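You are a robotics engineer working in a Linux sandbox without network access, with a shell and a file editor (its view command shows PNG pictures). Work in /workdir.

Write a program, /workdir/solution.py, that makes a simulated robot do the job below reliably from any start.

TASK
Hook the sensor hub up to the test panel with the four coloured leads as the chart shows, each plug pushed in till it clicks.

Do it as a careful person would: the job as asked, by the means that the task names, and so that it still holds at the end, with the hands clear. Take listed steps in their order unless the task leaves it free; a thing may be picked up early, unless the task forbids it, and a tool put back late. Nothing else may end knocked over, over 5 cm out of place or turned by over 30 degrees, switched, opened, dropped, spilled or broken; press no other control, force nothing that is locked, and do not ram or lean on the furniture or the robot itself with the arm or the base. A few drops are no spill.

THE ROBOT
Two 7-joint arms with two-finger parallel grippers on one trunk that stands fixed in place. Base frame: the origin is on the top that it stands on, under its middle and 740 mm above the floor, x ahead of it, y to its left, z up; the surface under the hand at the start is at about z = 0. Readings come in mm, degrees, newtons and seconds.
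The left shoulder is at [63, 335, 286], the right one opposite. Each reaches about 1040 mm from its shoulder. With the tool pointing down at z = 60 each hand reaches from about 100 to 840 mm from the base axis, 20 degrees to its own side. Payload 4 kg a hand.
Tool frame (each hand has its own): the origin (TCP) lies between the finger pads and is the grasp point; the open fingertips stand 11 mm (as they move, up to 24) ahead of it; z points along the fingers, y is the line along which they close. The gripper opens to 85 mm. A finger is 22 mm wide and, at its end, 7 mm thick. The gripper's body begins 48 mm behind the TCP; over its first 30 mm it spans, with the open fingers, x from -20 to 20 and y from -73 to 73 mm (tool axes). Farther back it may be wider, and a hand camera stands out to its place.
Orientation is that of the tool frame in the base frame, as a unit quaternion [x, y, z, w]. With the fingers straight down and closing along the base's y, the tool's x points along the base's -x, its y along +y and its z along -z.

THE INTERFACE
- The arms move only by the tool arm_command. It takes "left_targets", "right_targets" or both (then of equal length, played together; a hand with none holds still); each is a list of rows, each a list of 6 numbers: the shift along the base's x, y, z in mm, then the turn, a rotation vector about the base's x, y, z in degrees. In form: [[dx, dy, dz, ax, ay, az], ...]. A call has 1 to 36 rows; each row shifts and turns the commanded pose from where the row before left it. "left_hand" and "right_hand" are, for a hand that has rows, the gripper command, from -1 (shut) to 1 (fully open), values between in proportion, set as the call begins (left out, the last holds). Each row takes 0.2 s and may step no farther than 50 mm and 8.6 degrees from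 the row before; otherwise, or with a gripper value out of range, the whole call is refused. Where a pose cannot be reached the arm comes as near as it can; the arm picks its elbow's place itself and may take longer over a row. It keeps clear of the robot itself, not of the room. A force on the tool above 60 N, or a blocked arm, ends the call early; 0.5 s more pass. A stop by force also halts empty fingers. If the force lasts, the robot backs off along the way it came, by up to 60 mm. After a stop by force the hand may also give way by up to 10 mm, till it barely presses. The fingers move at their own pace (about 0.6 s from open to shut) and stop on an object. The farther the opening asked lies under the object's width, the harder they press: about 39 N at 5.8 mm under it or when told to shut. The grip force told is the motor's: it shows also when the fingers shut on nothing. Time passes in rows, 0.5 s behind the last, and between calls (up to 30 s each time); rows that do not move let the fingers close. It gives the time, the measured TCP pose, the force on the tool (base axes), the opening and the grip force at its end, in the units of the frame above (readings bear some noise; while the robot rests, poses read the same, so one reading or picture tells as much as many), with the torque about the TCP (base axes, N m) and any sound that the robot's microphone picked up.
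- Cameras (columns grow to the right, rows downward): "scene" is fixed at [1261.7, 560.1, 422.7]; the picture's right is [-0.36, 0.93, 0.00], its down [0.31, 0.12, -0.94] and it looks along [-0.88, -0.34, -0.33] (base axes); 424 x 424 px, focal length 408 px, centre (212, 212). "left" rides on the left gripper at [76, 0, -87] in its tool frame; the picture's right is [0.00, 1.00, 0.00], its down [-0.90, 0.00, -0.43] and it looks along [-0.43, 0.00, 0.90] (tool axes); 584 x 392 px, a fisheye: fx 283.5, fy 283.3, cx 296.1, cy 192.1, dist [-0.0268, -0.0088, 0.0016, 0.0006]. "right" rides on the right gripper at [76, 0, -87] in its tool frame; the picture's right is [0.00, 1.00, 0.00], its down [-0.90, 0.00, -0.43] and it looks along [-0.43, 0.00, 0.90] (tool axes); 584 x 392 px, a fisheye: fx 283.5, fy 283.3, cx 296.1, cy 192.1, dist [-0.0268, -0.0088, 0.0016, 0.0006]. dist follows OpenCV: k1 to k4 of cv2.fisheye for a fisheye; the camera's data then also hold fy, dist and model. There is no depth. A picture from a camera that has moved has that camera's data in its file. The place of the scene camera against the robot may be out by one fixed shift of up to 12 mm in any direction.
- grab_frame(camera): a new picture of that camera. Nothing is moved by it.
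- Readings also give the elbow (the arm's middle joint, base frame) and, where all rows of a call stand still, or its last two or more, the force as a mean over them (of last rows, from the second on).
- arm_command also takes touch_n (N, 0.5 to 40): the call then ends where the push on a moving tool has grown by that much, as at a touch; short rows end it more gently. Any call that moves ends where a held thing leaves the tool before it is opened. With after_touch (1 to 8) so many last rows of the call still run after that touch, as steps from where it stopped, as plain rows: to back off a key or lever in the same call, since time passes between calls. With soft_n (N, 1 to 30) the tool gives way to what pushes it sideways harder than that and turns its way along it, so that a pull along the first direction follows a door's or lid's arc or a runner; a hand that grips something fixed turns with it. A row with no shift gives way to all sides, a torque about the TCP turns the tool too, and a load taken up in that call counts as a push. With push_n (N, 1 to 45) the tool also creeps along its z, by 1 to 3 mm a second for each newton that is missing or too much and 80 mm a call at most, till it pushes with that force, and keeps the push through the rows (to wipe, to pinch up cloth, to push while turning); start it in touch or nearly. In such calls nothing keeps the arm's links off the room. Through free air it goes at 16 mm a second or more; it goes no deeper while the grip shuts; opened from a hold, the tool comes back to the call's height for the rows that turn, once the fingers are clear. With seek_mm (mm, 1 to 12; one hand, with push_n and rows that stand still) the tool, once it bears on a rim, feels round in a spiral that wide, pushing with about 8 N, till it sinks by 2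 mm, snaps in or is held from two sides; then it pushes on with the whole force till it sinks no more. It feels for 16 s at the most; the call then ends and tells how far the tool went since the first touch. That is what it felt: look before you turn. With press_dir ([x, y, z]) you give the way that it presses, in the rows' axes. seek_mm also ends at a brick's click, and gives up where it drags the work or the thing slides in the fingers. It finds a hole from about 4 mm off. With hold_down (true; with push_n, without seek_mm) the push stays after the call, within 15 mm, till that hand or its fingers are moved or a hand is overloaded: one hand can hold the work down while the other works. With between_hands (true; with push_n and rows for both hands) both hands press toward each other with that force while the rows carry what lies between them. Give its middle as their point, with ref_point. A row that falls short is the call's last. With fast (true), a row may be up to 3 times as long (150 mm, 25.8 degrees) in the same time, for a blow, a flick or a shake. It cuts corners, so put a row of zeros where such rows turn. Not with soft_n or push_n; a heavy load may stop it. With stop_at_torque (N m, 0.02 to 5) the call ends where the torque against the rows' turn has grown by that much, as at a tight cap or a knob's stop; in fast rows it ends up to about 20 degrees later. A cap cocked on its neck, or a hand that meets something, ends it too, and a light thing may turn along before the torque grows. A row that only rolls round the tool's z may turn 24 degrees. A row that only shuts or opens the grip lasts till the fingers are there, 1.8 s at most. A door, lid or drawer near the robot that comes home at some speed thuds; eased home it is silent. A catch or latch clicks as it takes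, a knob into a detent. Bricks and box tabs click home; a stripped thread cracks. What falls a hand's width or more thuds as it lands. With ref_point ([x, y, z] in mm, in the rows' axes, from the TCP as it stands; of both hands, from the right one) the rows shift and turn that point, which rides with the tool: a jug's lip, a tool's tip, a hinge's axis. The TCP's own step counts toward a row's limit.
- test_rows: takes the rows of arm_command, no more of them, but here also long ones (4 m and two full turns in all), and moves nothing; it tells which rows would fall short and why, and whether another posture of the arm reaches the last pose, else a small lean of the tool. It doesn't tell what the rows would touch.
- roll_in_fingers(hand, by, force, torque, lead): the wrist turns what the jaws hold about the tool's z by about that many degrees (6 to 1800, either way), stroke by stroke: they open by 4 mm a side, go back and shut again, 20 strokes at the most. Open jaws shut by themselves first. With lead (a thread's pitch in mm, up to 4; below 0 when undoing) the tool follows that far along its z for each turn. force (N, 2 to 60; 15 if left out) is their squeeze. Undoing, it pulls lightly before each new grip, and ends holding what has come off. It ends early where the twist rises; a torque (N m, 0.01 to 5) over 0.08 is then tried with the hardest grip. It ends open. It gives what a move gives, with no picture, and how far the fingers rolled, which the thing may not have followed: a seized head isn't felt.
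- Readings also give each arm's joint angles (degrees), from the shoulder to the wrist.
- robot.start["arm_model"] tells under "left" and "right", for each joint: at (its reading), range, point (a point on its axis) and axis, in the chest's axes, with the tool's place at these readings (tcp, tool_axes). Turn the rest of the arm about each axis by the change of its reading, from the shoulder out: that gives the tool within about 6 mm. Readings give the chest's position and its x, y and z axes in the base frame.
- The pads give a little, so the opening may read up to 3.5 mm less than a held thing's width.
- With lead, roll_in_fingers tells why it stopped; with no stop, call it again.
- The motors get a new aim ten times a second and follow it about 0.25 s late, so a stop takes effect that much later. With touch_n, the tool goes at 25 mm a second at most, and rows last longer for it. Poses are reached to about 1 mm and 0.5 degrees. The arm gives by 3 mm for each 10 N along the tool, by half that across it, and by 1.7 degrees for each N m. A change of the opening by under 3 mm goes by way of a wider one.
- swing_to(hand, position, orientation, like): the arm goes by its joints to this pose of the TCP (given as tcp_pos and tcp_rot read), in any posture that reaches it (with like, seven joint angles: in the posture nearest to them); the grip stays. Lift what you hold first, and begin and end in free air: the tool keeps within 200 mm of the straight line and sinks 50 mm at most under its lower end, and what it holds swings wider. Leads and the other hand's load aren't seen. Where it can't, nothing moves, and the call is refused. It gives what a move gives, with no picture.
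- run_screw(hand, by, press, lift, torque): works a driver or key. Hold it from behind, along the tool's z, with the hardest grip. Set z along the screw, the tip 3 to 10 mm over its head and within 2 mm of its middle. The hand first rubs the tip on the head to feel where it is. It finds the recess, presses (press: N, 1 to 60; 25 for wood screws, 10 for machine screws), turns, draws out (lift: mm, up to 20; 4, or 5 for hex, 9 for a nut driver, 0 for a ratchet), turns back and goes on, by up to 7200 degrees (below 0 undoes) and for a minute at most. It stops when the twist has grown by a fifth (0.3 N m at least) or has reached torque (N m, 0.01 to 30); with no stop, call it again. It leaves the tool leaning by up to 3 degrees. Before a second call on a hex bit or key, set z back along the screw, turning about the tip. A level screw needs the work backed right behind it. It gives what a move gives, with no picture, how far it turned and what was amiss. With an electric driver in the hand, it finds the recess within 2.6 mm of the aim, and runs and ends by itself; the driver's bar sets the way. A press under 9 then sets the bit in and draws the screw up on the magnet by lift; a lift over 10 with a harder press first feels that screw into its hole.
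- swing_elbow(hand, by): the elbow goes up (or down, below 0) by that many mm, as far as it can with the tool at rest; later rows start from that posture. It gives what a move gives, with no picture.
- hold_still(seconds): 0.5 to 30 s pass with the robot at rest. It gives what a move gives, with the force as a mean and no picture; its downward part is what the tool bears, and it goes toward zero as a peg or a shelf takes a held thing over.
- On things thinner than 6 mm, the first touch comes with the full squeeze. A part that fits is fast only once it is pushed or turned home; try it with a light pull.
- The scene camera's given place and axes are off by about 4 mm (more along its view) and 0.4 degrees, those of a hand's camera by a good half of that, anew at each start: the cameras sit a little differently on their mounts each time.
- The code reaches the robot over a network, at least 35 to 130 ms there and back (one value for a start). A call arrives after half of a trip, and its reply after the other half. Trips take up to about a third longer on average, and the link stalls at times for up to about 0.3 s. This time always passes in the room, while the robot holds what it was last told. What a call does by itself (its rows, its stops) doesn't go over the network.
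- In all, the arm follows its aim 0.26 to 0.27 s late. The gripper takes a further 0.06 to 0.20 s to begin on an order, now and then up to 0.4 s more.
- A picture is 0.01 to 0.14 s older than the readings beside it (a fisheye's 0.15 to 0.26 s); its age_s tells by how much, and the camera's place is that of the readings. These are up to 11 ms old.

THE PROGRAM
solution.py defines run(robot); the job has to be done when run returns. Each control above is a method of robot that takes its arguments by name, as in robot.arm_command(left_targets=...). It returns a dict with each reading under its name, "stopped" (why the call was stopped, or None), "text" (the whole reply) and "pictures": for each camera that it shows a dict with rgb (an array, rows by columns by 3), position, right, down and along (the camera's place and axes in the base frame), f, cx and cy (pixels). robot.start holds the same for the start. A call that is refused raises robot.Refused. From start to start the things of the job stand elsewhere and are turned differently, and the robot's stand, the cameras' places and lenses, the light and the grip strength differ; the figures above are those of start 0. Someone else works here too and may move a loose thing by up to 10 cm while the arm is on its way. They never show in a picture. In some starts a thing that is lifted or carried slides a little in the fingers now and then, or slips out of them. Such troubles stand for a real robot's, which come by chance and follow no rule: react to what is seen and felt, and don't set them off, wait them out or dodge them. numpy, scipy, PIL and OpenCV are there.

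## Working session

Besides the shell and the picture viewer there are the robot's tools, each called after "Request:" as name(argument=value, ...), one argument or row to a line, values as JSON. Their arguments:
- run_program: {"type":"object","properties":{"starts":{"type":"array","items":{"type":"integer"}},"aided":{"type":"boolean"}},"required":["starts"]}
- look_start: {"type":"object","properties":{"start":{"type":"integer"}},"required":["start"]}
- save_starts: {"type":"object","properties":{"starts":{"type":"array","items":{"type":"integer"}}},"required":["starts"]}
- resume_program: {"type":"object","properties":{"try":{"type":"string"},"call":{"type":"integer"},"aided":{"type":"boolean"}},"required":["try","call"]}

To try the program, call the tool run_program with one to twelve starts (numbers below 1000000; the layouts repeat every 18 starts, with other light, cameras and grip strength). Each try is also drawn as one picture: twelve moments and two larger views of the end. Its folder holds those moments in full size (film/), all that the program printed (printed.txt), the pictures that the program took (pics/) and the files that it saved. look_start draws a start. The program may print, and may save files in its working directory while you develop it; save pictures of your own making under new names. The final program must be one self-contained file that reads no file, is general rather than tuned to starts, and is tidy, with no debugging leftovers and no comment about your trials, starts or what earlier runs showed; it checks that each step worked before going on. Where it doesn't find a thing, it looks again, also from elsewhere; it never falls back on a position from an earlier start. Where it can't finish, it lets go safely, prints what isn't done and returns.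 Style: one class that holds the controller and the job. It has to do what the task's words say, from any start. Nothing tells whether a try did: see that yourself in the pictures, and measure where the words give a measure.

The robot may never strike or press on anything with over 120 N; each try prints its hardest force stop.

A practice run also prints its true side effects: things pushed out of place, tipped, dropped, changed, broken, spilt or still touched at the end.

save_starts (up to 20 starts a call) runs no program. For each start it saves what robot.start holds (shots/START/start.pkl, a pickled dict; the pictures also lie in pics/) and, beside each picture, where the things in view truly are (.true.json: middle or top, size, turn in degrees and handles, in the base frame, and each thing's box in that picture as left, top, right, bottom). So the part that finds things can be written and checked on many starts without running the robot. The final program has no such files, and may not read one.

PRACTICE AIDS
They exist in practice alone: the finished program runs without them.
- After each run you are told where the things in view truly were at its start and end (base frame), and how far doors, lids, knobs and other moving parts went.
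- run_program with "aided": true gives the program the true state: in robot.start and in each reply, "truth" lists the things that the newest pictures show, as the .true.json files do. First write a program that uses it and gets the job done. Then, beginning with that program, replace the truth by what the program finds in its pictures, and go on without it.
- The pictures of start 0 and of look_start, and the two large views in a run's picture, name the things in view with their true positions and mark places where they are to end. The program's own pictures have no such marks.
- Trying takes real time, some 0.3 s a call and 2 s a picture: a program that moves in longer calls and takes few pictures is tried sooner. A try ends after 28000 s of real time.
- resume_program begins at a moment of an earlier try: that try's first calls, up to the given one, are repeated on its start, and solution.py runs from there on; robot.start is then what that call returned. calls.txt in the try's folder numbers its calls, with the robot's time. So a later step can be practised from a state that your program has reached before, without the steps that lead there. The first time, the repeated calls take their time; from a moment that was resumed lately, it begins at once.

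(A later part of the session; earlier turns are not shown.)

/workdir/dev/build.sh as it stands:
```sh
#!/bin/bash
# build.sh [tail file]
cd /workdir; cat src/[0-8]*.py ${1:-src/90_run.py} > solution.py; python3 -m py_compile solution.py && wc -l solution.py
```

```bash
cd /workdir; cat src/70_work* src/90_run*; cat dev/tail.py; cat dev/dg.py
```

```text
    # ---------------------------------------------------------------- handling a lead

    def come_down(self, hand, pose, beyond):
        """Lower the hand to the pose and that much farther, unless it touches first; gives its height over the pose."""
        above, below = at_level(pose, self.pose(hand)[2]), at_level(pose, pose[2] - beyond)
        if self.move(hand, above) and not self.move(hand, above, below, stride=3.5, touch_n=TOUCH):
            self.command(hand, [[0, 0, 1.0, 0, 0, 0]])
        return self.pose(hand)[2] - pose[2]

    def pinch(self, grasp):
        """From above it, shut the fingers on a plug or a cable; true if they hold just that."""
        hand, gap = grasp["hand"], grasp["gap"]
        highest, thinnest, thickest = (14.0, 13.0, 18.0) if "match" in grasp["thing"] else (6.0, 1.5, 6.0)
        tips = gap + self.come_down(hand, grasp["pose"], 4.0 if gap == ON_TABLE else 0.0)
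        if tips < highest and thinnest < self.grip(hand, 0.0) < thickest:
            return True
        self.let_go(hand)
        return False

    def let_go(self, hand):
        """Open the fingers and take them straight up."""
        self.hold[hand] = None
        self.grip(hand, GRASP_OPENING)
        self.move(hand, at_level(self.pose(hand), max(self.pose(hand)[2], CLEAR)))

    def holding(self, hand):
        """Whether the fingers are shut on something."""
        return self.opening[hand] == 0 and self.now[hand + "_opening"] > 1.5

    def lay_down(self, hand, *poses):
        """Put down what the hand holds and let go: under the first of the poses that it gets to, or else near by."""
        pose, bench = self.pose(hand), self.bench()
        back = max(120 - self.box_frame(bench, pose[:3])[1], 0) * unit(bench["heading"])
        for goal in (*poses, np.r_[pose[:3] - back, pose[3:]]):
            if not self.holding(hand) or self.carry(hand, at_level(goal, CARRY)):
                break
        if self.holding(hand):
            pose = self.pose(hand)
            self.come_down(hand, at_level(pose, self.grasp_pose(pose[:3], pose[3:], ON_TABLE + 3)[2]), 0.0)
        self.let_go(hand)

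    def close_options(self, step, picture):
        """The ways to do a step by a close picture; none if the thing is gone. Hidden neighbours are remembered."""
        seen, socket = self.see_leads(picture), step["socket"]
        thing = self.find_again(step["thing"], seen)
        if thing is None:
            return []
        for colour, lead in seen.items():
            lead["plugs"] += [plug for plug in self.leads[colour]["plugs"]
                              if all(length(plug["point"] - other["point"]) > 35 for other in lead["plugs"])]
        if "place" in step:
            options = self.transfers(thing, step["place"], seen)
        else:
            options = self.insertions(thing, socket, seen)
        daring = step["blocked"] or socket["tries"] > 3
        return [dict(option, socket=socket) for option in options if daring or not option["blocked"]]

    def hover(self, step):
        """Go over the thing, following it if it has moved; gives the step as chosen anew from there, or None."""
        for _ in range(4):
            hand = step["hand"]
            if not self.travel(hand, at_level(step["pose"], HOVER), GRASP_OPENING):
                break
            options, here = self.close_options(step, self.photograph(hand)), self.pose(hand)
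            if not options:
                break
            step = min(options, key=lambda o: o["cost"] + (o["hand"] != hand or abs(o["pose"][3] - here[3]) > 60))
            off = step["pose"] - here
            if step["hand"] == hand and length(off[:2]) < 25 and abs(off[3]) < 25:
                way = self.route(hand, step["goal"], step["pose"], CARRY)
                onward = 40 * self.mouth(step["socket"])[1] * ("place" not in step) - 25 * UP
                if way and self.can_follow(hand, [step["pose"], *way, step["goal"] + np.r_[onward, 0, 0, 0]]):
                    return step
                break
        self.failures.append(step)
        return None

    def pull(self, step):
        """Take a lead by its plug or its cable and pull it to a better place."""
        if not self.pinch(step):
            return False
        self.lay_down(step["hand"], step["goal"])
        return length(self.pose(step["hand"])[:2] - step["goal"][:2]) < 30

    def see_hold(self, hand, colour):
        """Measure how the plug sits in the fingers, by its edges; tells how clearly they show, up to 1."""
        picture, pose, expected = self.photograph(hand), self.pose(hand), np.r_[self.hold[hand], 0.0]
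        own = picture["chroma"] * self.coloured(picture, HUES[colour], 0.12, 0.015)
        tint, shade = 2 * own / (ndimage.maximum_filter(own, 9) + 0.04), np.log(picture["grey"] + 0.03)
        reverse = abs(expected[2]) > 90

        def clearness(holds):
            axis = unit(180 - holds[:, 2])[:, [0, 2, 1]]
            aside = np.broadcast_to([0.0, -1.0 if reverse else 1.0, 0.0], axis.shape)
            frames = np.stack([axis, aside, np.cross(axis, aside)], 1) @ tool_axes(pose).T
            points = pose[:3] + holds[:, [0, 3, 1]] @ tool_axes(pose).T
            eyes = np.einsum("nij,nj->ni", frames, picture["position"] - points)
            parts = [(tint, contours(eyes, np.c_[PLUG_STATIONS, PLUG_RADII][2:]), 6),
                     (tint, arc(0, PLUG_RADIUS, 55), 2),
                     (shade, arc(COLLAR_END + 0.5, 7.5, 35), 1),
                     (shade, contours(eyes, [(24, NOSE_RADIUS), (18, NOSE_RADIUS)]), 1)]
            return sum(weight / 10 * contrast(picture, layer, points[:, None, None] + edges @ frames[:, None]).mean(-1)
                       for layer, edges, weight in parts)

        def score(holds):
            return clearness(holds) - 0.035 * np.log1p(length((holds - expected) / (3, 3, 6, 2)) ** 2)

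        coarse = grid_around(expected - (0, 4.5, 0, 0), (1.5, 1.5, 5, 0), (10, 9, 8, 0))
        stages = [(np.array((0.5, 0.5, 1.5, 0.4)) * scale, 2) for scale in (1, 0.55, 0.3)]
        fits = np.array([climb(score, guess, *stages) for guess in coarse[np.argsort(-score(coarse))[:5]]])
        best = score(fits).argmax()
        self.hold[hand] = fits[best, :3]
        return clearness(fits)[best]

    def ease_off(self, hand):
        """Give way till the tool bears next to no force, so that the arm won't spring when it is freed."""
        for _ in range(6):
            force = np.array(self.now[hand + "_contact_force"])
            if length(force) < 3.5:
                return
            self.command(hand, [[*(0.3 * force), 0, 0, 0]])

    def push_in(self, hand, socket, heading, nose_up):
        """Feel the held plug's nose into the socket and push; true if it clicked home, else it is drawn back."""
        _, way = self.mouth(socket)
        far, near, home = [self.before(socket, self.hold[hand], heading, distance, nose_up)
                           for distance in (18.0, 4.0, -SEATED)]
        if self.clearance(hand, home, 2 * PLUG_RADIUS) < 0 or not self.can_follow(hand, [far, home]):
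            return False
        if not self.move(hand, far, touch_n=TUG):
            return False
        if self.move(hand, near, stride=4.0, touch_n=TUG):
            self.sounds.discard("snap")
            self.command(hand, [[0.0] * 6] * 3, push_n=8.0, seek_mm=6.0, press_dir=way.tolist())
            self.ease_off(hand)
            for force in PUSHES:
                if "snap" not in self.sounds and self.holding(hand):
                    self.command(hand, [[*(2 * way), 0, 0, 0]] * (force // 3 + 3), touch_n=force)
                    self.ease_off(hand)
            if "snap" in self.sounds and (self.pose(hand) - home)[:3] @ way > -SEATED / 2:
                return True
        self.move(hand, far)
        return False

    def plug_in(self, step):
        """Pick up a plug, carry it to its socket and push it in till it clicks."""
        hand, socket = step["hand"], step["socket"]
        if not self.pinch(step):
            return False
        self.hold[hand] = self.hold_on(step["thing"], self.pose(hand))
        for nose_up in NOSE_UP:
            carried = self.holding(hand) and self.carry(hand, step["goal"])
            if not carried or self.see_hold(hand, socket["colour"]) < 0.47:
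                break
            if self.push_in(hand, socket, step["goal"][3], nose_up):
                socket["filled"] = True
                self.let_go(hand)
                print(f"{socket['colour']} clicked into the {BOX_NAMES[socket['box']]}")
                return True
        shifts = np.concatenate([distance * unit(np.arange(0.0, 360.0, 45.0)) for distance in (0, 50, 100)])
        room = self.roominess(socket, step["thing"]["point"] + shifts) - length(shifts) / 400
        self.lay_down(hand, step["pose"] + np.r_[shifts[room.argmax()], 0, 0, 0], step["pose"])
        return False

    # ---------------------------------------------------------------- the job

    def inspect(self):
        """Look whether each filled socket has its plug all the way in; any that hasn't counts as empty again."""
        self.sounds.discard("pop")
        for index, box in enumerate(self.boxes):
            doubtful = [socket for socket in self.sockets if socket["box"] == index and socket["filled"]]
            places = self.lattice(box, range(-100, 101, 25), (80, 110, 140), (200, 230, 260))
            row = self.lattice(box, (-85, 0, 85), (5, 60), (SOCKET_Z,))
            for picture in self.views(row, UP, places, 3 if doubtful else 0):
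                doubtful = [socket for socket in doubtful if not self.sits_home(picture, socket)]
                if not doubtful:
                    break
            for socket in doubtful:
                socket["filled"] = False

    def sits_home(self, picture, socket):
        """Whether the picture shows a plug of the socket's colour with its collar against the ring."""
        mouth, way = self.mouth(socket)

        def place(offsets):
            return mouth - (COLLAR_END + offsets[0]) * way + offsets[1] * np.cross(way, UP), way

        (gap, _), match = self.fit_plug(picture, socket["colour"], place, np.array([(0.0, 0), (4, 0), (8, 0)]), 0.01)
        return match > 0.7 and gap < 4

    def work(self):
        """Plug in one end after the other, pulling a lead to a better place where its plug is hard to get at."""
        self.learn_job()
        fruitless = 0
        for _ in range(MOST_STEPS):
            self.look_at_leads(fruitless % 4)
            step, fruitless = self.next_step(), fruitless + 1
            if step:
                step["socket"]["tries"] += 1
                step = self.hover(step)
            if step and not (self.pull if "place" in step else self.plug_in)(step):
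                self.failures.append(step)
            elif step and step["socket"]["filled"]:
                self.failures, fruitless = [], 0
            if "pop" in self.sounds or all(socket["filled"] for socket in self.sockets):
                self.inspect()
            if all(socket["filled"] for socket in self.sockets):
                return

    def finish(self):
        """Let go, take the hands clear and tell how the job stands."""
        for hand in HANDS:
            if self.opening[hand] == 0:
                self.lay_down(hand)
        for hand in sorted(HANDS, key=self.parked):
            self.park(hand)
        missing = [f"{socket['colour']} into the {BOX_NAMES[socket['box']]}"
                   for socket in self.sockets if not socket["filled"]]
        if not self.sockets:
            print("not done: no lead is plugged in")
        elif missing:
            print("not done:", ", ".join(missing))
        else:
            print("done: all four leads are plugged in at both ends")


def run(robot):
    job = HookUp(robot)
    try:
        job.work()
    except (RuntimeError, robot.Refused) as trouble:
        print("giving up:", trouble)
    finally:
        job.finish()


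def run(robot):
    import pickle, time, traceback
    job = HookUp(robot)
    out = open("log.txt", "w")
    class Proxy:
        truth, calls = None, 0
        def __getattr__(s, k):
            if k in ("arm_command", "hold_still", "swing_to"): s.calls += 1
            return getattr(robot, k)
        def test_rows(s, **k):
            s.calls += 1; r = robot.test_rows(**k)
            if "would fall short" in r["text"]: note("  TEST", r["text"][r["text"].find("short") + 6:][:110])
            return r
        def grab_frame(s, **k):
            s.calls += 1; r = robot.grab_frame(**k); s.truth = r.get("truth"); return r
    job.robot = Proxy()
    def fmt(v):
        if isinstance(v, np.ndarray): return str(v.round(1).tolist()) if v.size < 10 else f"<{v.shape}>"
        if isinstance(v, (float, np.floating)): return f"{v:.2f}"
            if "rgb" in v: return "<pic>"
            return "{" + " ".join(f"{k}:{fmt(x)}" for k, x in v.items() if k not in ("range", "filled", "gap", "goal", "tries")) + "}"
        if isinstance(v, (list, tuple)): return "(" + ",".join(fmt(x) for x in v[:8]) + ")"
        return "fn" if callable(v) else str(v)
    def note(*a):
        out.write(f"{job.now['time']:6.1f} #{job.robot.calls} " + " ".join(fmt(x) for x in a) + "\n"); out.flush()
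    def wrap(name, args=True, result=True, only=lambda r: True, extra=lambda *a: ""):
        f = getattr(job, name)
        def g(*a, **k):
            t = time.process_time(); r = f(*a, **k)
            if only(r): note(name, *(a if args else ()), "->", r if result else "", extra(*a), f"cpu{time.process_time() - t:.0f}" if time.process_time() - t > 3 else "")
            return r
        setattr(job, name, g)
    pics = []
    ph = job.photograph
    def photo(hand):
        p = ph(hand)
        import sys
        caller = sys._getframe(1).f_code.co_name
        if caller == "views": caller = sys._getframe(2).f_code.co_name
        pics.append(dict(tag=caller, hand=hand, picture={k: p[k] for k in p if k not in ("grey", "chroma", "hue", "saturation")}, pose=job.pose(hand), time=job.now["time"],
                         boxes=list(job.boxes), sockets=[dict(s) for s in job.sockets], hold=job.hold[hand], truth=job.robot.truth, call=job.robot.calls))
        note("PIC", len(pics) - 1, caller, hand, job.pose(hand))
        return p
    job.photograph = photo
    fp = job.fit_plug
    def fit(*a):
        r = fp(*a)
        import sys
        if sys._getframe(1).f_code.co_name != "find_plugs": note("  fit", a[1], a[3][0], r)
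        return r
    job.fit_plug = fit
    cmd = job.command
    def command(hand, rows, opening=None, **o):
        r = cmd(hand, rows, opening, **o)
        more = {k: r[k] for k in r if k in ("heard",) or "first touch" in k}
        if more or o.get("push_n") or (r["stopped"] and "as was asked" not in r["stopped"]):
            note("  CMD", hand, job.pose(hand), str(r["stopped"])[:90], more, r[hand + "_contact_force"], r[hand + "_opening"])
        return r
    job.command = command
    wrap("next_step"); wrap("see_hold", extra=lambda h, c: job.hold[h]); wrap("carry", False, only=lambda r: not r, extra=lambda h, g: (job.pose(h), job.now["stopped"], job.now[h + "_contact_force"])); wrap("hover", False); wrap("come_down", False)
    wrap("pinch", False, extra=lambda g: job.now[g["hand"] + "_opening"]); wrap("push_in", False, extra=lambda h, s, _, n: (job.pose(h) - job.before(s, job.hold[h], _, 0, n)) if job.hold[h] is not None else "")
    wrap("lay_down"); wrap("twisted", only=lambda r: r, extra=lambda h: job.now[h + "_joint angles"]); wrap("park", only=lambda r: not r); wrap("pull", False); wrap("plug_in", False)
    wrap("can_follow", only=lambda r: not r); wrap("route", only=lambda r: r is None); wrap("arrived", only=lambda r: not r, extra=lambda h, *a: job.pose(h))
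    wrap("look_at_leads", extra=lambda *a: " | ".join(c[0] + str(len(l["cable"])) + " " + " ".join(f"{job.box_frame(job.bench(), p['point'])[:2].round().tolist()}/{nearest_turn(p['heading'] - job.bench()['heading']):.0f}/{p['match']:.2f}" for p in l["plugs"]) for c, l in job.leads.items()))
    try:
        try:
            job.work()
        except (RuntimeError, robot.Refused) as trouble:
            print("giving up:", trouble)
        job.finish()
        note("END")
    finally:
        pickle.dump(pics, open("log.pkl", "wb"))
# digest: dg.py run [first last]
from fake import *
import re,pickle
def digest(run):
    n=int(run.split('start')[1]); h=make(n%18); h.boxes=boxes(n); b=h.bench()
    L=open(f'/workdir/runs/{run}/log.txt').read().split('\n'); steps=[]; cur=None; pic=0
    bc=lambda s:'%d,%d'%tuple(h.box_frame(b,np.array(eval(s)))[:2])
    for l in L:
        w=l.split()
        if len(w)<3: continue
        k=w[2]
        if k=='PIC':
            pic=int(w[3])
            if w[4]=='hover' and cur is not None: cur.append(f'h{pic}')
        elif k=='next_step':
            cur=[f'{float(w[0]):.0f}{w[1]} p{pic}']; steps.append(cur)
            if 'None' in l[:40]: cur.append('NONE'); continue
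            cur.append(re.search(r'thing:{colour:(\w)',l)[1]+('P' if 'match:' in l else 'c')+re.search(r'socket:{box:(\d)',l)[1]+'('+bc(re.search(r'point:(\[.*?\])',l)[1])+')')
            m=re.search(r'place:(\[.*?\])',l)
            if m: cur.append('>('+bc(m[1])+')')
            p=eval(re.search(r'pose:(\[.*?\])',l)[1])
            cur.append(re.search(r'hand:(\w)',l)[1]+'%.1f'%float(re.search(r'cost:([\d.]+)',l)[1])+(f'/{p[4]:.0f}/{p[5]:.0f}' if p[4] or p[5] else ''))
        elif cur is None: continue
        elif k=='hover':
            cur.append('NOHOVER' if '-> None' in l else 'c'+re.search(r'cost:([\d.]+)',l)[1][:-1])
        elif k=='INJECT': cur.append('*'+w[3]+'*')
        elif k=='route': cur.append('noroute')
        elif k=='can_follow': cur.append('cantfollow')
        elif k=='twisted': cur.append('twisted')
        elif k=='park': cur.append('NOPARK')
        elif k=='arrived': cur.append('notarrived')
        elif k=='come_down': cur.append('d%.0f'%float(w[4]))
        elif k=='pinch' and w[4]=='False': cur.append('NOPINCH')
        elif k=='carry': cur.append('CARRY!')
        elif k=='see_hold': cur.append(f's{pic}:'+w[6][1:]+str([round(x) for x in eval(re.search(r'(\[.*?\])',l)[1])]).replace(' ',''))
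        elif k=='push_in': cur.append('IN' if w[4]=='True' else 'MISS')
        elif k=='pull': cur.append('pulled' if w[4]=='True' else 'NOPULL')
        elif k=='CMD':
            m=re.search(r'heard:(.*?)}',l)
            if m and 'snap' not in m[1]: cur.append('['+m[1][:20]+']')
            m=re.search(r'\] (?!None)([a-zA-Z].{10,40})',l)
            if m and "it sank" not in l and "as was" not in l and "much as w" not in l: cur.append("<"+l.split("stopped")[1][22:70]+">" if "stopped" in l else "")
        elif k=='fit' and float(l.split(',')[-1].strip(') '))<0.7: cur.append('INSP'+w[3][0]+l.split('(')[-1])
    return steps
if __name__=='__main__':
    for run in sys.argv[1].split(','):
        S=digest(run); print('==',run,len(S)); a,z=(int(x) for x in sys.argv[2:4]) if len(sys.argv)>2 else (0,99)
        for i,s in enumerate(S):
            if a<=i<=z and not (s[-1]=='IN' and len(s)<9 and len(sys.argv)<=2): print(i,' '.join(s))
```

```bash
cd /workdir; cat src/[0-8]*.py src/90_run.py > /tmp/new.py; diff dev/solution_final_a.py /tmp/new.py
```

```text
312,313c312,314
<     def clearance(self, hand, poses, opening=None, other_arm=True):
<         """The hand's least distance from things at each pose: as it is now, or empty and at that opening."""
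---
>     def clearance(self, hand, poses, opening=None, once_parked=False):
>         """The hand's least distance from things at each pose: as it is now, or empty and at that opening;
>         with the other arm where it is now, or where it will be once parked."""
325,326c326,330
<         if other_arm:
<             other = HANDS[hand == "left"]
---
>         other = HANDS[hand == "left"]
>         shoulder = self.shoulder[other]
>         if once_parked:
>             joints = [shoulder, shoulder + (self.parking_place(other) - shoulder) * (0.2, 0.2, 0) + UPPER_ARM * UP]
>         else:
328,330c332,333
<             joints = [self.shoulder[other], np.array(self.now[other + "_elbow"]),
<                       self.shoulder[other] + self.wrist(other, pose), pose[:3]]
<             gaps += [gap_to_rod(points, a, b, r) for a, b, r in zip(joints, joints[1:], (60, 60, 100))]
---
>             joints = [shoulder, np.array(self.now[other + "_elbow"]), shoulder + self.wrist(other, pose), pose[:3]]
>         gaps += [gap_to_rod(points, a, b, r) for a, b, r in zip(joints, joints[1:], (60, 60, 100))]
568c571
<             if self.clearance(hand, pose, FULL_OPENING, other_arm=False) > 25:
---
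>             if self.clearance(hand, pose, FULL_OPENING, once_parked=True) > 25:
863a867
>                 body = point + np.arange(-22, 13)[:, None] * axis
864a869
>                               "covered": sample(picture, crossing.astype(np.float32), body).sum() > 2,
962,963c967,968
<         covered = (abs((cables - thing["point"]) @ frame) < (24, 4)).all(1).sum() > 1
<         return crowded, covered or (abs((plugs - point) @ frame) < sweep + PLUG_RADIUS).all(1).any()
---
>         hemmed_in = (abs((plugs - point) @ frame) < sweep + PLUG_RADIUS).all(1).any()
>         return crowded, hemmed_in or (thing["covered"] if "match" in thing else crowded)
975,976c980,983
<         reach, gap = self.reach_margin(hand, poses).min(), self.clearance(hand, poses, GRASP_OPENING, False).min()
<         if reach < 3 or gap < 4:
---
>         if self.reach_margin(hand, poses).min() < 3:
>             return np.inf
>         gap = self.clearance(hand, poses, GRASP_OPENING, once_parked=True).min()
>         if gap < 4:
980c987
<     def grasps(self, thing, leads, slides=(-10, -3, -15, -24, 6)):
---
>     def grasps(self, thing, leads, slides=(-10, -3, -15, -24, 6), pitches=(0, 15, -15, 32, -32)):
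986,988c993,995
<             blocked = blocked or (crowded and not plug)
<             gap, rolls = OVER_CABLES if crowded and plug else ON_TABLE, (0, 12, -12) if plug and not crowded else (0,)
<             for hand, reverse, pitch, roll in itertools.product(HANDS, (0, 180), (0, 15, -15), rolls):
---
>             gap = OVER_CABLES if crowded and plug else ON_TABLE
>             rolls = (0, 12, -12) if plug and not crowded else (0,)
>             for hand, reverse, pitch, roll in itertools.product(HANDS, (0, 180), pitches, rolls):
990c997,998
<                     cost = (self.strain(hand, np.array([pose, at_level(pose, HOVER)])) + 3.5 * crowded + 8 * blocked
---
>                     descent = np.array([at_level(pose, CLEAR), at_level(pose, HOVER), pose])
>                     cost = (self.strain(hand, descent) + 3.5 * crowded + 8 * blocked
1020c1028
<         for grasp in self.grasps(plug, leads, (-10, -3, -15)):
---
>         for grasp in self.grasps(plug, leads, (-10, -3, -15), (0, 15, -15)):
1084c1092,1094
<             costs, out = 6 * (1 - room) + length(shifts) / 200 + along / 150, self.box_frame(self.bench(), places)[:, 1]
---
>             moved = stiffness * length(shifts) + (1 - stiffness) * length(trailing - thing["point"] - tail)
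>             costs = 6 * (1 - room) + 5 * np.maximum(1 - moved / 60, 0) + length(shifts) / 200 + along / 150
>             out = self.box_frame(self.bench(), places)[:, 1]
```

```bash
cd /workdir; dev/build.sh dev/tail.py
```

```text
1424 solution.py
```

Request:
run_program(
  starts=[90016,90015,90004,90009,90003,90034,90033,90027,90001,90002,90010,90006],
)

```text
start 90016: the program ran to its end; ended at 992 s after 456 calls; force stops 0; side effects: none; picture: runs/023_start90016/film.png
truly, at the start (base frame, mm): green lead middle [287.0, -463.0, 3.0]; green plug middle [102.0, -261.0, 8.0], turned 46.0 degrees; green plug middle [470.0, -667.0, 8.0], turned 46.0 degrees; yellow lead middle [401.0, -362.0, 3.0]; yellow plug middle [181.0, -190.0, 8.0], turned 53.0 degrees; yellow plug middle [625.0, -530.0, 8.0], turned 52.0 degrees; purple lead middle [242.0, -274.0, 3.0]; purple plug middle [44.0, -85.0, 8.0], turned 98.0 degrees; purple plug middle [438.0, -466.0, 8.0], turned 63.0 degrees; orange lead middle [426.0, -357.0, 4.0]; orange plug middle [263.0, -132.0, 8.0], turned 36.0 degrees; orange plug middle [590.0, -578.0, 8.0], turned -127.0 degrees; hook-up chart middle [484.0, -27.0, 133.0], turned -41.0 degrees
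truly, at the end (base frame, mm): green lead middle [335.0, -370.0, 23.0]; green plug middle [319.0, -173.0, 51.0], turned -39.0 degrees; green plug middle [528.0, -383.0, 51.0], turned -52.0 degrees; yellow lead middle [291.0, -309.0, 21.0]; yellow plug middle [254.0, -108.0, 51.0], turned 13.0 degrees; yellow plug middle [496.0, -350.0, 51.0], turned -48.0 degrees; purple lead middle [285.0, -313.0, 27.0]; purple plug middle [352.0, -205.0, 51.0], turned -41.0 degrees; purple plug middle [463.0, -317.0, 51.0], turned -169.0 degrees; orange lead middle [249.0, -297.0, 26.0]; orange plug middle [287.0, -141.0, 51.0], turned 137.0 degrees; orange plug middle [430.0, -285.0, 51.0], turned 139.0 degrees
from the left, the hub takes yellow orange green purple and the panel orange purple yellow green
orange clicked into the hub
yellow clicked into the hub
green clicked into the hub
orange clicked into the panel
yellow clicked into the panel
purple clicked into the panel
purple clicked into the hub
green clicked into the panel
done: all four leads are plugged in at both ends

start 90015: the program ran to its end; ended at 1095 s after 504 calls; force stops 0; side effects: none; picture: runs/023_start90015/film.png
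truly, at the start (base frame, mm): green lead middle [318.0, -465.0, 3.0]; green plug middle [116.0, -282.0, 8.0], turned 41.0 degrees; green plug middle [519.0, -651.0, 8.0], turned 33.0 degrees; yellow lead middle [217.0, -347.0, 4.0]; yellow plug middle [32.0, -139.0, 8.0], turned 35.0 degrees; yellow plug middle [391.0, -561.0, 8.0], turned -131.0 degrees; purple lead middle [322.0, -363.0, 3.0]; purple plug middle [134.0, -164.0, 8.0], turned 115.0 degrees; purple plug middle [510.0, -563.0, 8.0], turned 68.0 degrees; orange lead middle [454.0, -352.0, 3.0]; orange plug middle [241.0, -170.0, 8.0], turned 54.0 degrees; orange plug middle [668.0, -532.0, 8.0], turned 60.0 degrees; hook-up chart middle [600.0, -96.0, 133.0], turned -51.0 degrees
truly, at the end (base frame, mm): green lead middle [333.0, -368.0, 26.0]; green plug middle [319.0, -172.0, 52.0], turned -46.0 degrees; green plug middle [528.0, -383.0, 51.0], turned -50.0 degrees; yellow lead middle [282.0, -302.0, 27.0]; yellow plug middle [255.0, -108.0, 52.0], turned -44.0 degrees; yellow plug middle [496.0, -350.0, 51.0], turned 147.0 degrees; purple lead middle [330.0, -344.0, 23.0]; purple plug middle [352.0, -205.0, 52.0], turned -34.0 degrees; purple plug middle [464.0, -317.0, 52.0], turned -43.0 degrees; orange lead middle [312.0, -305.0, 23.0]; orange plug middle [287.0, -140.0, 52.0], turned 124.0 degrees; orange plug middle [431.0, -284.0, 51.0], turned -169.0 degrees
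from the left, the hub takes yellow orange green purple and the panel orange purple yellow green
orange clicked into the hub
purple clicked into the hub
purple clicked into the panel
yellow clicked into the panel
orange clicked into the panel
yellow clicked into the hub
green clicked into the panel
green clicked into the hub
done: all four leads are plugged in at both ends

start 90004: the program ran to its end; ended at 941 s after 413 calls; force stops 0; side effects: none; picture: runs/023_start90004/film.png
truly, at the start (base frame, mm): green lead middle [344.0, -482.0, 3.0]; green plug middle [138.0, -301.0, 8.0], turned 52.0 degrees; green plug middle [548.0, -665.0, 8.0], turned 53.0 degrees; yellow lead middle [224.0, -297.0, 3.0]; yellow plug middle [4.0, -123.0, 8.0], turned 56.0 degrees; yellow plug middle [444.0, -471.0, 8.0], turned 62.0 degrees; purple lead middle [282.0, -221.0, 4.0]; purple plug middle [77.0, -39.0, 8.0], turned -148.0 degrees; purple plug middle [494.0, -392.0, 8.0], turned -34.0 degrees; orange lead middle [387.0, -300.0, 3.0]; orange plug middle [216.0, -79.0, 8.0], turned 56.0 degrees; orange plug middle [559.0, -521.0, 8.0], turned 158.0 degrees; hook-up chart middle [596.0, -111.0, 133.0], turned -37.0 degrees
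truly, at the end (base frame, mm): green lead middle [339.0, -373.0, 23.0]; green plug middle [320.0, -173.0, 52.0], turned -40.0 degrees; green plug middle [529.0, -382.0, 50.0], turned -52.0 degrees; yellow lead middle [290.0, -313.0, 26.0]; yellow plug middle [255.0, -108.0, 51.0], turned 139.0 degrees; yellow plug middle [496.0, -349.0, 51.0], turned 44.0 degrees; purple lead middle [297.0, -350.0, 27.0]; purple plug middle [352.0, -205.0, 51.0], turned -154.0 degrees; purple plug middle [464.0, -317.0, 52.0], turned 20.0 degrees; orange lead middle [299.0, -327.0, 27.0]; orange plug middle [287.0, -140.0, 52.0], turned 135.0 degrees; orange plug middle [431.0, -285.0, 51.0], turned 133.0 degrees
from the left, the hub takes yellow orange green purple and the panel orange purple yellow green
purple clicked into the hub
yellow clicked into the panel
green clicked into the hub
orange clicked into the panel
orange clicked into the hub
purple clicked into the panel
yellow clicked into the hub
green clicked into the panel
done: all four leads are plugged in at both ends

start 90009: the program ran to its end; ended at 948 s after 408 calls; force stops 0; side effects: none; picture: runs/023_start90009/film.png
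truly, at the start (base frame, mm): green lead middle [198.0, -302.0, 4.0]; green plug middle [-20.0, -136.0, 8.0], turned -115.0 degrees; green plug middle [399.0, -485.0, 8.0], turned 36.0 degrees; yellow lead middle [310.0, -433.0, 3.0]; yellow plug middle [127.0, -227.0, 8.0], turned -104.0 degrees; yellow plug middle [494.0, -643.0, 8.0], turned 28.0 degrees; purple lead middle [427.0, -324.0, 4.0]; purple plug middle [239.0, -127.0, 8.0], turned 41.0 degrees; purple plug middle [600.0, -536.0, 8.0], turned -138.0 degrees; orange lead middle [342.0, -194.0, 3.0]; orange plug middle [177.0, 27.0, 8.0], turned 27.0 degrees; orange plug middle [487.0, -424.0, 8.0], turned -135.0 degrees; hook-up chart middle [611.0, -157.0, 133.0], turned -52.0 degrees
truly, at the end (base frame, mm): green lead middle [340.0, -368.0, 22.0]; green plug middle [319.0, -172.0, 52.0], turned -43.0 degrees; green plug middle [528.0, -383.0, 51.0], turned -176.0 degrees; yellow lead middle [293.0, -316.0, 26.0]; yellow plug middle [255.0, -108.0, 52.0], turned 137.0 degrees; yellow plug middle [495.0, -350.0, 51.0], turned 132.0 degrees; purple lead middle [373.0, -381.0, 29.0]; purple plug middle [352.0, -206.0, 52.0], turned -44.0 degrees; purple plug middle [463.0, -318.0, 51.0], turned -44.0 degrees; orange lead middle [307.0, -201.0, 25.0]; orange plug middle [287.0, -140.0, 52.0], turned -45.0 degrees; orange plug middle [431.0, -285.0, 51.0], turned -116.0 degrees
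from the left, the hub takes yellow orange green purple and the panel orange purple yellow green
purple clicked into the hub
orange clicked into the panel
yellow clicked into the hub
green clicked into the panel
green clicked into the hub
orange clicked into the hub
yellow clicked into the panel
purple clicked into the panel
done: all four leads are plugged in at both ends

start 90003: the program ran to its end; ended at 763 s after 350 calls; force stops 0; side effects: none; picture: runs/023_start90003/film.png
truly, at the start (base frame, mm): green lead middle [379.0, -421.0, 3.0]; green plug middle [199.0, -214.0, 8.0], turned 44.0 degrees; green plug middle [556.0, -630.0, 8.0], turned 45.0 degrees; yellow lead middle [285.0, -391.0, 3.0]; yellow plug middle [92.0, -188.0, 8.0], turned 48.0 degrees; yellow plug middle [480.0, -592.0, 8.0], turned 54.0 degrees; purple lead middle [449.0, -321.0, 3.0]; purple plug middle [264.0, -119.0, 8.0], turned 114.0 degrees; purple plug middle [632.0, -525.0, 8.0], turned 67.0 degrees; orange lead middle [375.0, -288.0, 3.0]; orange plug middle [189.0, -80.0, 8.0], turned 46.0 degrees; orange plug middle [563.0, -496.0, 8.0], turned 52.0 degrees; hook-up chart middle [540.0, -81.0, 133.0], turned -45.0 degrees
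truly, at the end (base frame, mm): green lead middle [356.0, -375.0, 21.0]; green plug middle [320.0, -173.0, 51.0], turned 14.0 degrees; green plug middle [529.0, -382.0, 51.0], turned -53.0 degrees; yellow lead middle [297.0, -317.0, 22.0]; yellow plug middle [255.0, -108.0, 51.0], turned -35.0 degrees; yellow plug middle [496.0, -349.0, 51.0], turned -54.0 degrees; purple lead middle [310.0, -365.0, 23.0]; purple plug middle [352.0, -205.0, 51.0], turned 132.0 degrees; purple plug middle [464.0, -317.0, 51.0], turned -142.0 degrees; orange lead middle [337.0, -275.0, 23.0]; orange plug middle [286.0, -140.0, 51.0], turned -19.0 degrees; orange plug middle [431.0, -285.0, 51.0], turned -47.0 degrees
from the left, the hub takes yellow orange green purple and the panel orange purple yellow green
green clicked into the hub
purple clicked into the hub
orange clicked into the hub
orange clicked into the panel
yellow clicked into the hub
yellow clicked into the panel
green clicked into the panel
purple clicked into the panel
done: all four leads are plugged in at both ends

start 90034: the program ran to its end; ended at 1336 s after 609 calls; force stops 0; side effects: none; picture: runs/023_start90034/film.png
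truly, at the start (base frame, mm): green lead middle [287.0, -463.0, 3.0]; green plug middle [102.0, -261.0, 8.0], turned 46.0 degrees; green plug middle [470.0, -667.0, 8.0], turned 46.0 degrees; yellow lead middle [401.0, -362.0, 3.0]; yellow plug middle [181.0, -190.0, 8.0], turned 53.0 degrees; yellow plug middle [625.0, -530.0, 8.0], turned 52.0 degrees; purple lead middle [242.0, -274.0, 3.0]; purple plug middle [44.0, -85.0, 8.0], turned 98.0 degrees; purple plug middle [438.0, -466.0, 8.0], turned 63.0 degrees; orange lead middle [426.0, -357.0, 4.0]; orange plug middle [263.0, -132.0, 8.0], turned 36.0 degrees; orange plug middle [590.0, -578.0, 8.0], turned -127.0 degrees; hook-up chart middle [484.0, -27.0, 133.0], turned -41.0 degrees
truly, at the end (base frame, mm): green lead middle [335.0, -358.0, 25.0]; green plug middle [319.0, -172.0, 51.0], turned -45.0 degrees; green plug middle [528.0, -382.0, 51.0], turned -46.0 degrees; yellow lead middle [299.0, -317.0, 20.0]; yellow plug middle [254.0, -108.0, 51.0], turned 32.0 degrees; yellow plug middle [496.0, -350.0, 51.0], turned -53.0 degrees; purple lead middle [286.0, -306.0, 25.0]; purple plug middle [351.0, -205.0, 52.0], turned -46.0 degrees; purple plug middle [463.0, -317.0, 51.0], turned -131.0 degrees; orange lead middle [279.0, -321.0, 25.0]; orange plug middle [287.0, -140.0, 51.0], turned -49.0 degrees; orange plug middle [431.0, -285.0, 51.0], turned -39.0 degrees
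from the left, the hub takes yellow orange green purple and the panel orange purple yellow green
orange clicked into the hub
purple clicked into the panel
yellow clicked into the hub
green clicked into the panel
yellow clicked into the panel
orange clicked into the panel
purple clicked into the hub
green clicked into the hub
done: all four leads are plugged in at both ends

start 90033: the program ran to its end; ended at 1238 s after 593 calls; force stops 0; side effects: none; picture: runs/023_start90033/film.png
truly, at the start (base frame, mm): green lead middle [318.0, -465.0, 3.0]; green plug middle [116.0, -282.0, 8.0], turned 41.0 degrees; green plug middle [519.0, -651.0, 8.0], turned 33.0 degrees; yellow lead middle [217.0, -347.0, 4.0]; yellow plug middle [32.0, -139.0, 8.0], turned 35.0 degrees; yellow plug middle [391.0, -561.0, 8.0], turned -131.0 degrees; purple lead middle [322.0, -363.0, 3.0]; purple plug middle [134.0, -164.0, 8.0], turned 115.0 degrees; purple plug middle [510.0, -563.0, 8.0], turned 68.0 degrees; orange lead middle [454.0, -352.0, 3.0]; orange plug middle [241.0, -170.0, 8.0], turned 54.0 degrees; orange plug middle [668.0, -532.0, 8.0], turned 60.0 degrees; hook-up chart middle [600.0, -96.0, 133.0], turned -51.0 degrees
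truly, at the end (base frame, mm): green lead middle [331.0, -365.0, 24.0]; green plug middle [320.0, -173.0, 51.0], turned -44.0 degrees; green plug middle [528.0, -382.0, 51.0], turned -47.0 degrees; yellow lead middle [289.0, -316.0, 26.0]; yellow plug middle [254.0, -108.0, 51.0], turned -42.0 degrees; yellow plug middle [496.0, -349.0, 51.0], turned -96.0 degrees; purple lead middle [331.0, -337.0, 26.0]; purple plug middle [352.0, -205.0, 51.0], turned 45.0 degrees; purple plug middle [464.0, -317.0, 52.0], turned -44.0 degrees; orange lead middle [361.0, -315.0, 27.0]; orange plug middle [287.0, -140.0, 52.0], turned 121.0 degrees; orange plug middle [431.0, -284.0, 52.0], turned -40.0 degrees
from the left, the hub takes yellow orange green purple and the panel orange purple yellow green
orange clicked into the hub
purple clicked into the hub
purple clicked into the panel
yellow clicked into the panel
orange clicked into the panel
yellow clicked into the hub
green clicked into the panel
green clicked into the hub
done: all four leads are plugged in at both ends

start 90027: the program ran to its end; ended at 910 s after 398 calls; force stops 0; side effects: none; picture: runs/023_start90027/film.png
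truly, at the start (base frame, mm): green lead middle [198.0, -302.0, 4.0]; green plug middle [-20.0, -136.0, 8.0], turned -115.0 degrees; green plug middle [399.0, -485.0, 8.0], turned 36.0 degrees; yellow lead middle [310.0, -433.0, 3.0]; yellow plug middle [127.0, -227.0, 8.0], turned -104.0 degrees; yellow plug middle [494.0, -643.0, 8.0], turned 28.0 degrees; purple lead middle [427.0, -324.0, 4.0]; purple plug middle [239.0, -127.0, 8.0], turned 41.0 degrees; purple plug middle [600.0, -536.0, 8.0], turned -138.0 degrees; orange lead middle [342.0, -194.0, 3.0]; orange plug middle [177.0, 27.0, 8.0], turned 27.0 degrees; orange plug middle [487.0, -424.0, 8.0], turned -135.0 degrees; hook-up chart middle [611.0, -157.0, 133.0], turned -52.0 degrees
truly, at the end (base frame, mm): green lead middle [328.0, -342.0, 23.0]; green plug middle [319.0, -172.0, 52.0], turned -42.0 degrees; green plug middle [528.0, -382.0, 51.0], turned 161.0 degrees; yellow lead middle [303.0, -312.0, 29.0]; yellow plug middle [255.0, -108.0, 51.0], turned 135.0 degrees; yellow plug middle [496.0, -349.0, 51.0], turned 133.0 degrees; purple lead middle [370.0, -380.0, 27.0]; purple plug middle [352.0, -205.0, 51.0], turned 11.0 degrees; purple plug middle [464.0, -318.0, 51.0], turned -134.0 degrees; orange lead middle [296.0, -215.0, 25.0]; orange plug middle [287.0, -140.0, 52.0], turned -45.0 degrees; orange plug middle [432.0, -284.0, 52.0], turned 120.0 degrees
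from the left, the hub takes yellow orange green purple and the panel orange purple yellow green
purple clicked into the hub
orange clicked into the panel
yellow clicked into the hub
green clicked into the panel
yellow clicked into the panel
green clicked into the hub
orange clicked into the hub
purple clicked into the panel
done: all four leads are plugged in at both ends

start 90001: the program ran to its end; ended at 611 s after 301 calls; force stops 0; side effects: none; picture: runs/023_start90001/film.png
truly, at the start (base frame, mm): green lead middle [395.0, 47.0, 4.0]; green plug middle [178.0, -101.0, 8.0], turned 147.0 degrees; green plug middle [647.0, 50.0, 8.0], turned 57.0 degrees; yellow lead middle [503.0, 97.0, 3.0]; yellow plug middle [294.0, -90.0, 8.0], turned 137.0 degrees; yellow plug middle [711.0, 284.0, 8.0], turned 147.0 degrees; purple lead middle [506.0, 216.0, 5.0]; purple plug middle [355.0, 1.0, 8.0], turned 160.0 degrees; purple plug middle [726.0, 373.0, 8.0], turned -58.0 degrees; orange lead middle [365.0, 183.0, 3.0]; orange plug middle [172.0, -20.0, 8.0], turned 143.0 degrees; orange plug middle [556.0, 388.0, 8.0], turned 154.0 degrees; hook-up chart middle [317.0, 483.0, 133.0], turned 39.0 degrees
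truly, at the end (base frame, mm): green lead middle [468.0, 194.0, 24.0]; green plug middle [314.0, 178.0, 51.0], turned 92.0 degrees; green plug middle [524.0, 387.0, 51.0], turned -94.0 degrees; yellow lead middle [457.0, 149.0, 22.0]; yellow plug middle [249.0, 113.0, 51.0], turned 78.0 degrees; yellow plug middle [491.0, 355.0, 51.0], turned -86.0 degrees; purple lead middle [483.0, 227.0, 28.0]; purple plug middle [347.0, 210.0, 52.0], turned 73.0 degrees; purple plug middle [459.0, 322.0, 51.0], turned 41.0 degrees; orange lead middle [403.0, 179.0, 22.0]; orange plug middle [282.0, 145.0, 51.0], turned 44.0 degrees; orange plug middle [427.0, 289.0, 51.0], turned -28.0 degrees; hook-up chart middle [318.0, 483.0, 133.0], turned 39.0 degrees
from the left, the hub takes yellow orange green purple and the panel orange purple yellow green
purple clicked into the hub
green clicked into the panel
orange clicked into the panel
green clicked into the hub
yellow clicked into the panel
orange clicked into the hub
yellow clicked into the hub
purple clicked into the panel
done: all four leads are plugged in at both ends

start 90002: the program ran to its end; ended at 643 s after 310 calls; force stops 0; side effects: none; picture: runs/023_start90002/film.png
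truly, at the start (base frame, mm): green lead middle [202.0, -300.0, 4.0]; green plug middle [42.0, -79.0, 8.0], turned -144.0 degrees; green plug middle [354.0, -526.0, 8.0], turned 41.0 degrees; yellow lead middle [266.0, -383.0, 3.0]; yellow plug middle [71.0, -184.0, 8.0], turned 34.0 degrees; yellow plug middle [464.0, -580.0, 8.0], turned -121.0 degrees; purple lead middle [395.0, -355.0, 3.0]; purple plug middle [221.0, -143.0, 8.0], turned 110.0 degrees; purple plug middle [567.0, -568.0, 8.0], turned 64.0 degrees; orange lead middle [350.0, -236.0, 3.0]; orange plug middle [192.0, -5.0, 8.0], turned 39.0 degrees; orange plug middle [509.0, -466.0, 8.0], turned 45.0 degrees; hook-up chart middle [601.0, -76.0, 133.0], turned -41.0 degrees
truly, at the end (base frame, mm): green lead middle [322.0, -333.0, 26.0]; green plug middle [320.0, -173.0, 52.0], turned -42.0 degrees; green plug middle [528.0, -382.0, 52.0], turned 131.0 degrees; yellow lead middle [290.0, -316.0, 25.0]; yellow plug middle [255.0, -108.0, 51.0], turned -31.0 degrees; yellow plug middle [496.0, -349.0, 51.0], turned 176.0 degrees; purple lead middle [370.0, -347.0, 30.0]; purple plug middle [352.0, -205.0, 52.0], turned 136.0 degrees; purple plug middle [463.0, -317.0, 51.0], turned -48.0 degrees; orange lead middle [340.0, -253.0, 24.0]; orange plug middle [287.0, -140.0, 51.0], turned -47.0 degrees; orange plug middle [431.0, -285.0, 52.0], turned -89.0 degrees
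from the left, the hub takes yellow orange green purple and the panel orange purple yellow green
purple clicked into the hub
green clicked into the panel
green clicked into the hub
orange clicked into the panel
orange clicked into the hub
yellow clicked into the panel
yellow clicked into the hub
purple clicked into the panel
done: all four leads are plugged in at both ends

start 90010: the program ran to its end; ended at 555 s after 274 calls; force stops 0; side effects: none; picture: runs/023_start90010/film.png
truly, at the start (base frame, mm): green lead middle [595.0, 187.0, 3.0]; green plug middle [424.0, -27.0, 8.0], turned 145.0 degrees; green plug middle [768.0, 399.0, 8.0], turned 145.0 degrees; yellow lead middle [399.0, 116.0, 4.0]; yellow plug middle [254.0, -123.0, 8.0], turned 148.0 degrees; yellow plug middle [546.0, 353.0, 8.0], turned 122.0 degrees; purple lead middle [506.0, 263.0, 3.0]; purple plug middle [282.0, 104.0, 8.0], turned 104.0 degrees; purple plug middle [731.0, 419.0, 8.0], turned 129.0 degrees; orange lead middle [429.0, 159.0, 5.0]; orange plug middle [229.0, -36.0, 8.0], turned 145.0 degrees; orange plug middle [643.0, 339.0, 8.0], turned -128.0 degrees; hook-up chart middle [292.0, 524.0, 133.0], turned 48.0 degrees
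truly, at the end (base frame, mm): green lead middle [512.0, 194.0, 22.0]; green plug middle [314.0, 178.0, 51.0], turned 104.0 degrees; green plug middle [524.0, 387.0, 51.0], turned 36.0 degrees; yellow lead middle [444.0, 143.0, 21.0]; yellow plug middle [249.0, 113.0, 52.0], turned 119.0 degrees; yellow plug middle [492.0, 354.0, 51.0], turned -127.0 degrees; purple lead middle [490.0, 250.0, 32.0]; purple plug middle [347.0, 210.0, 52.0], turned -134.0 degrees; purple plug middle [458.0, 322.0, 52.0], turned -108.0 degrees; orange lead middle [434.0, 144.0, 22.0]; orange plug middle [282.0, 145.0, 51.0], turned 47.0 degrees; orange plug middle [426.0, 290.0, 51.0], turned -104.0 degrees; hook-up chart middle [292.0, 524.0, 133.0], turned 48.0 degrees
from the left, the hub takes yellow orange green purple and the panel orange purple yellow green
yellow clicked into the panel
purple clicked into the hub
green clicked into the hub
orange clicked into the panel
orange clicked into the hub
yellow clicked into the hub
purple clicked into the panel
green clicked into the panel
done: all four leads are plugged in at both ends

start 90006: the program ran to its end; ended at 607 s after 280 calls; force stops 0; side effects: none; picture: runs/023_start90006/film.png
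truly, at the start (base frame, mm): green lead middle [529.0, 196.0, 4.0]; green plug middle [345.0, -7.0, 9.0], turned 48.0 degrees; green plug middle [719.0, 394.0, 8.0], turned 155.0 degrees; yellow lead middle [458.0, 144.0, 4.0]; yellow plug middle [279.0, -70.0, 8.0], turned 145.0 degrees; yellow plug middle [629.0, 365.0, 8.0], turned 144.0 degrees; purple lead middle [437.0, 340.0, 3.0]; purple plug middle [214.0, 181.0, 8.0], turned -116.0 degrees; purple plug middle [663.0, 496.0, 8.0], turned -74.0 degrees; orange lead middle [367.0, 237.0, 4.0]; orange plug middle [174.0, 33.0, 8.0], turned -123.0 degrees; orange plug middle [558.0, 441.0, 8.0], turned 51.0 degrees; hook-up chart middle [240.0, 559.0, 133.0], turned 40.0 degrees
truly, at the end (base frame, mm): green lead middle [440.0, 266.0, 21.0]; green plug middle [245.0, 248.0, 52.0], turned 45.0 degrees; green plug middle [453.0, 458.0, 51.0], turned 37.0 degrees; yellow lead middle [382.0, 217.0, 23.0]; yellow plug middle [178.0, 184.0, 51.0], turned 90.0 degrees; yellow plug middle [420.0, 425.0, 51.0], turned -58.0 degrees; purple lead middle [431.0, 298.0, 30.0]; purple plug middle [276.0, 281.0, 52.0], turned -127.0 degrees; purple plug middle [388.0, 393.0, 53.0], turned 48.0 degrees; orange lead middle [363.0, 244.0, 25.0]; orange plug middle [211.0, 216.0, 51.0], turned 46.0 degrees; orange plug middle [355.0, 361.0, 52.0], turned -131.0 degrees; hook-up chart middle [240.0, 559.0, 133.0], turned 40.0 degrees
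from the left, the hub takes yellow orange green purple and the panel orange purple yellow green
purple clicked into the hub
yellow clicked into the panel
orange clicked into the panel
orange clicked into the hub
green clicked into the hub
yellow clicked into the hub
green clicked into the panel
purple clicked into the panel
done: all four leads are plugged in at both ends
```

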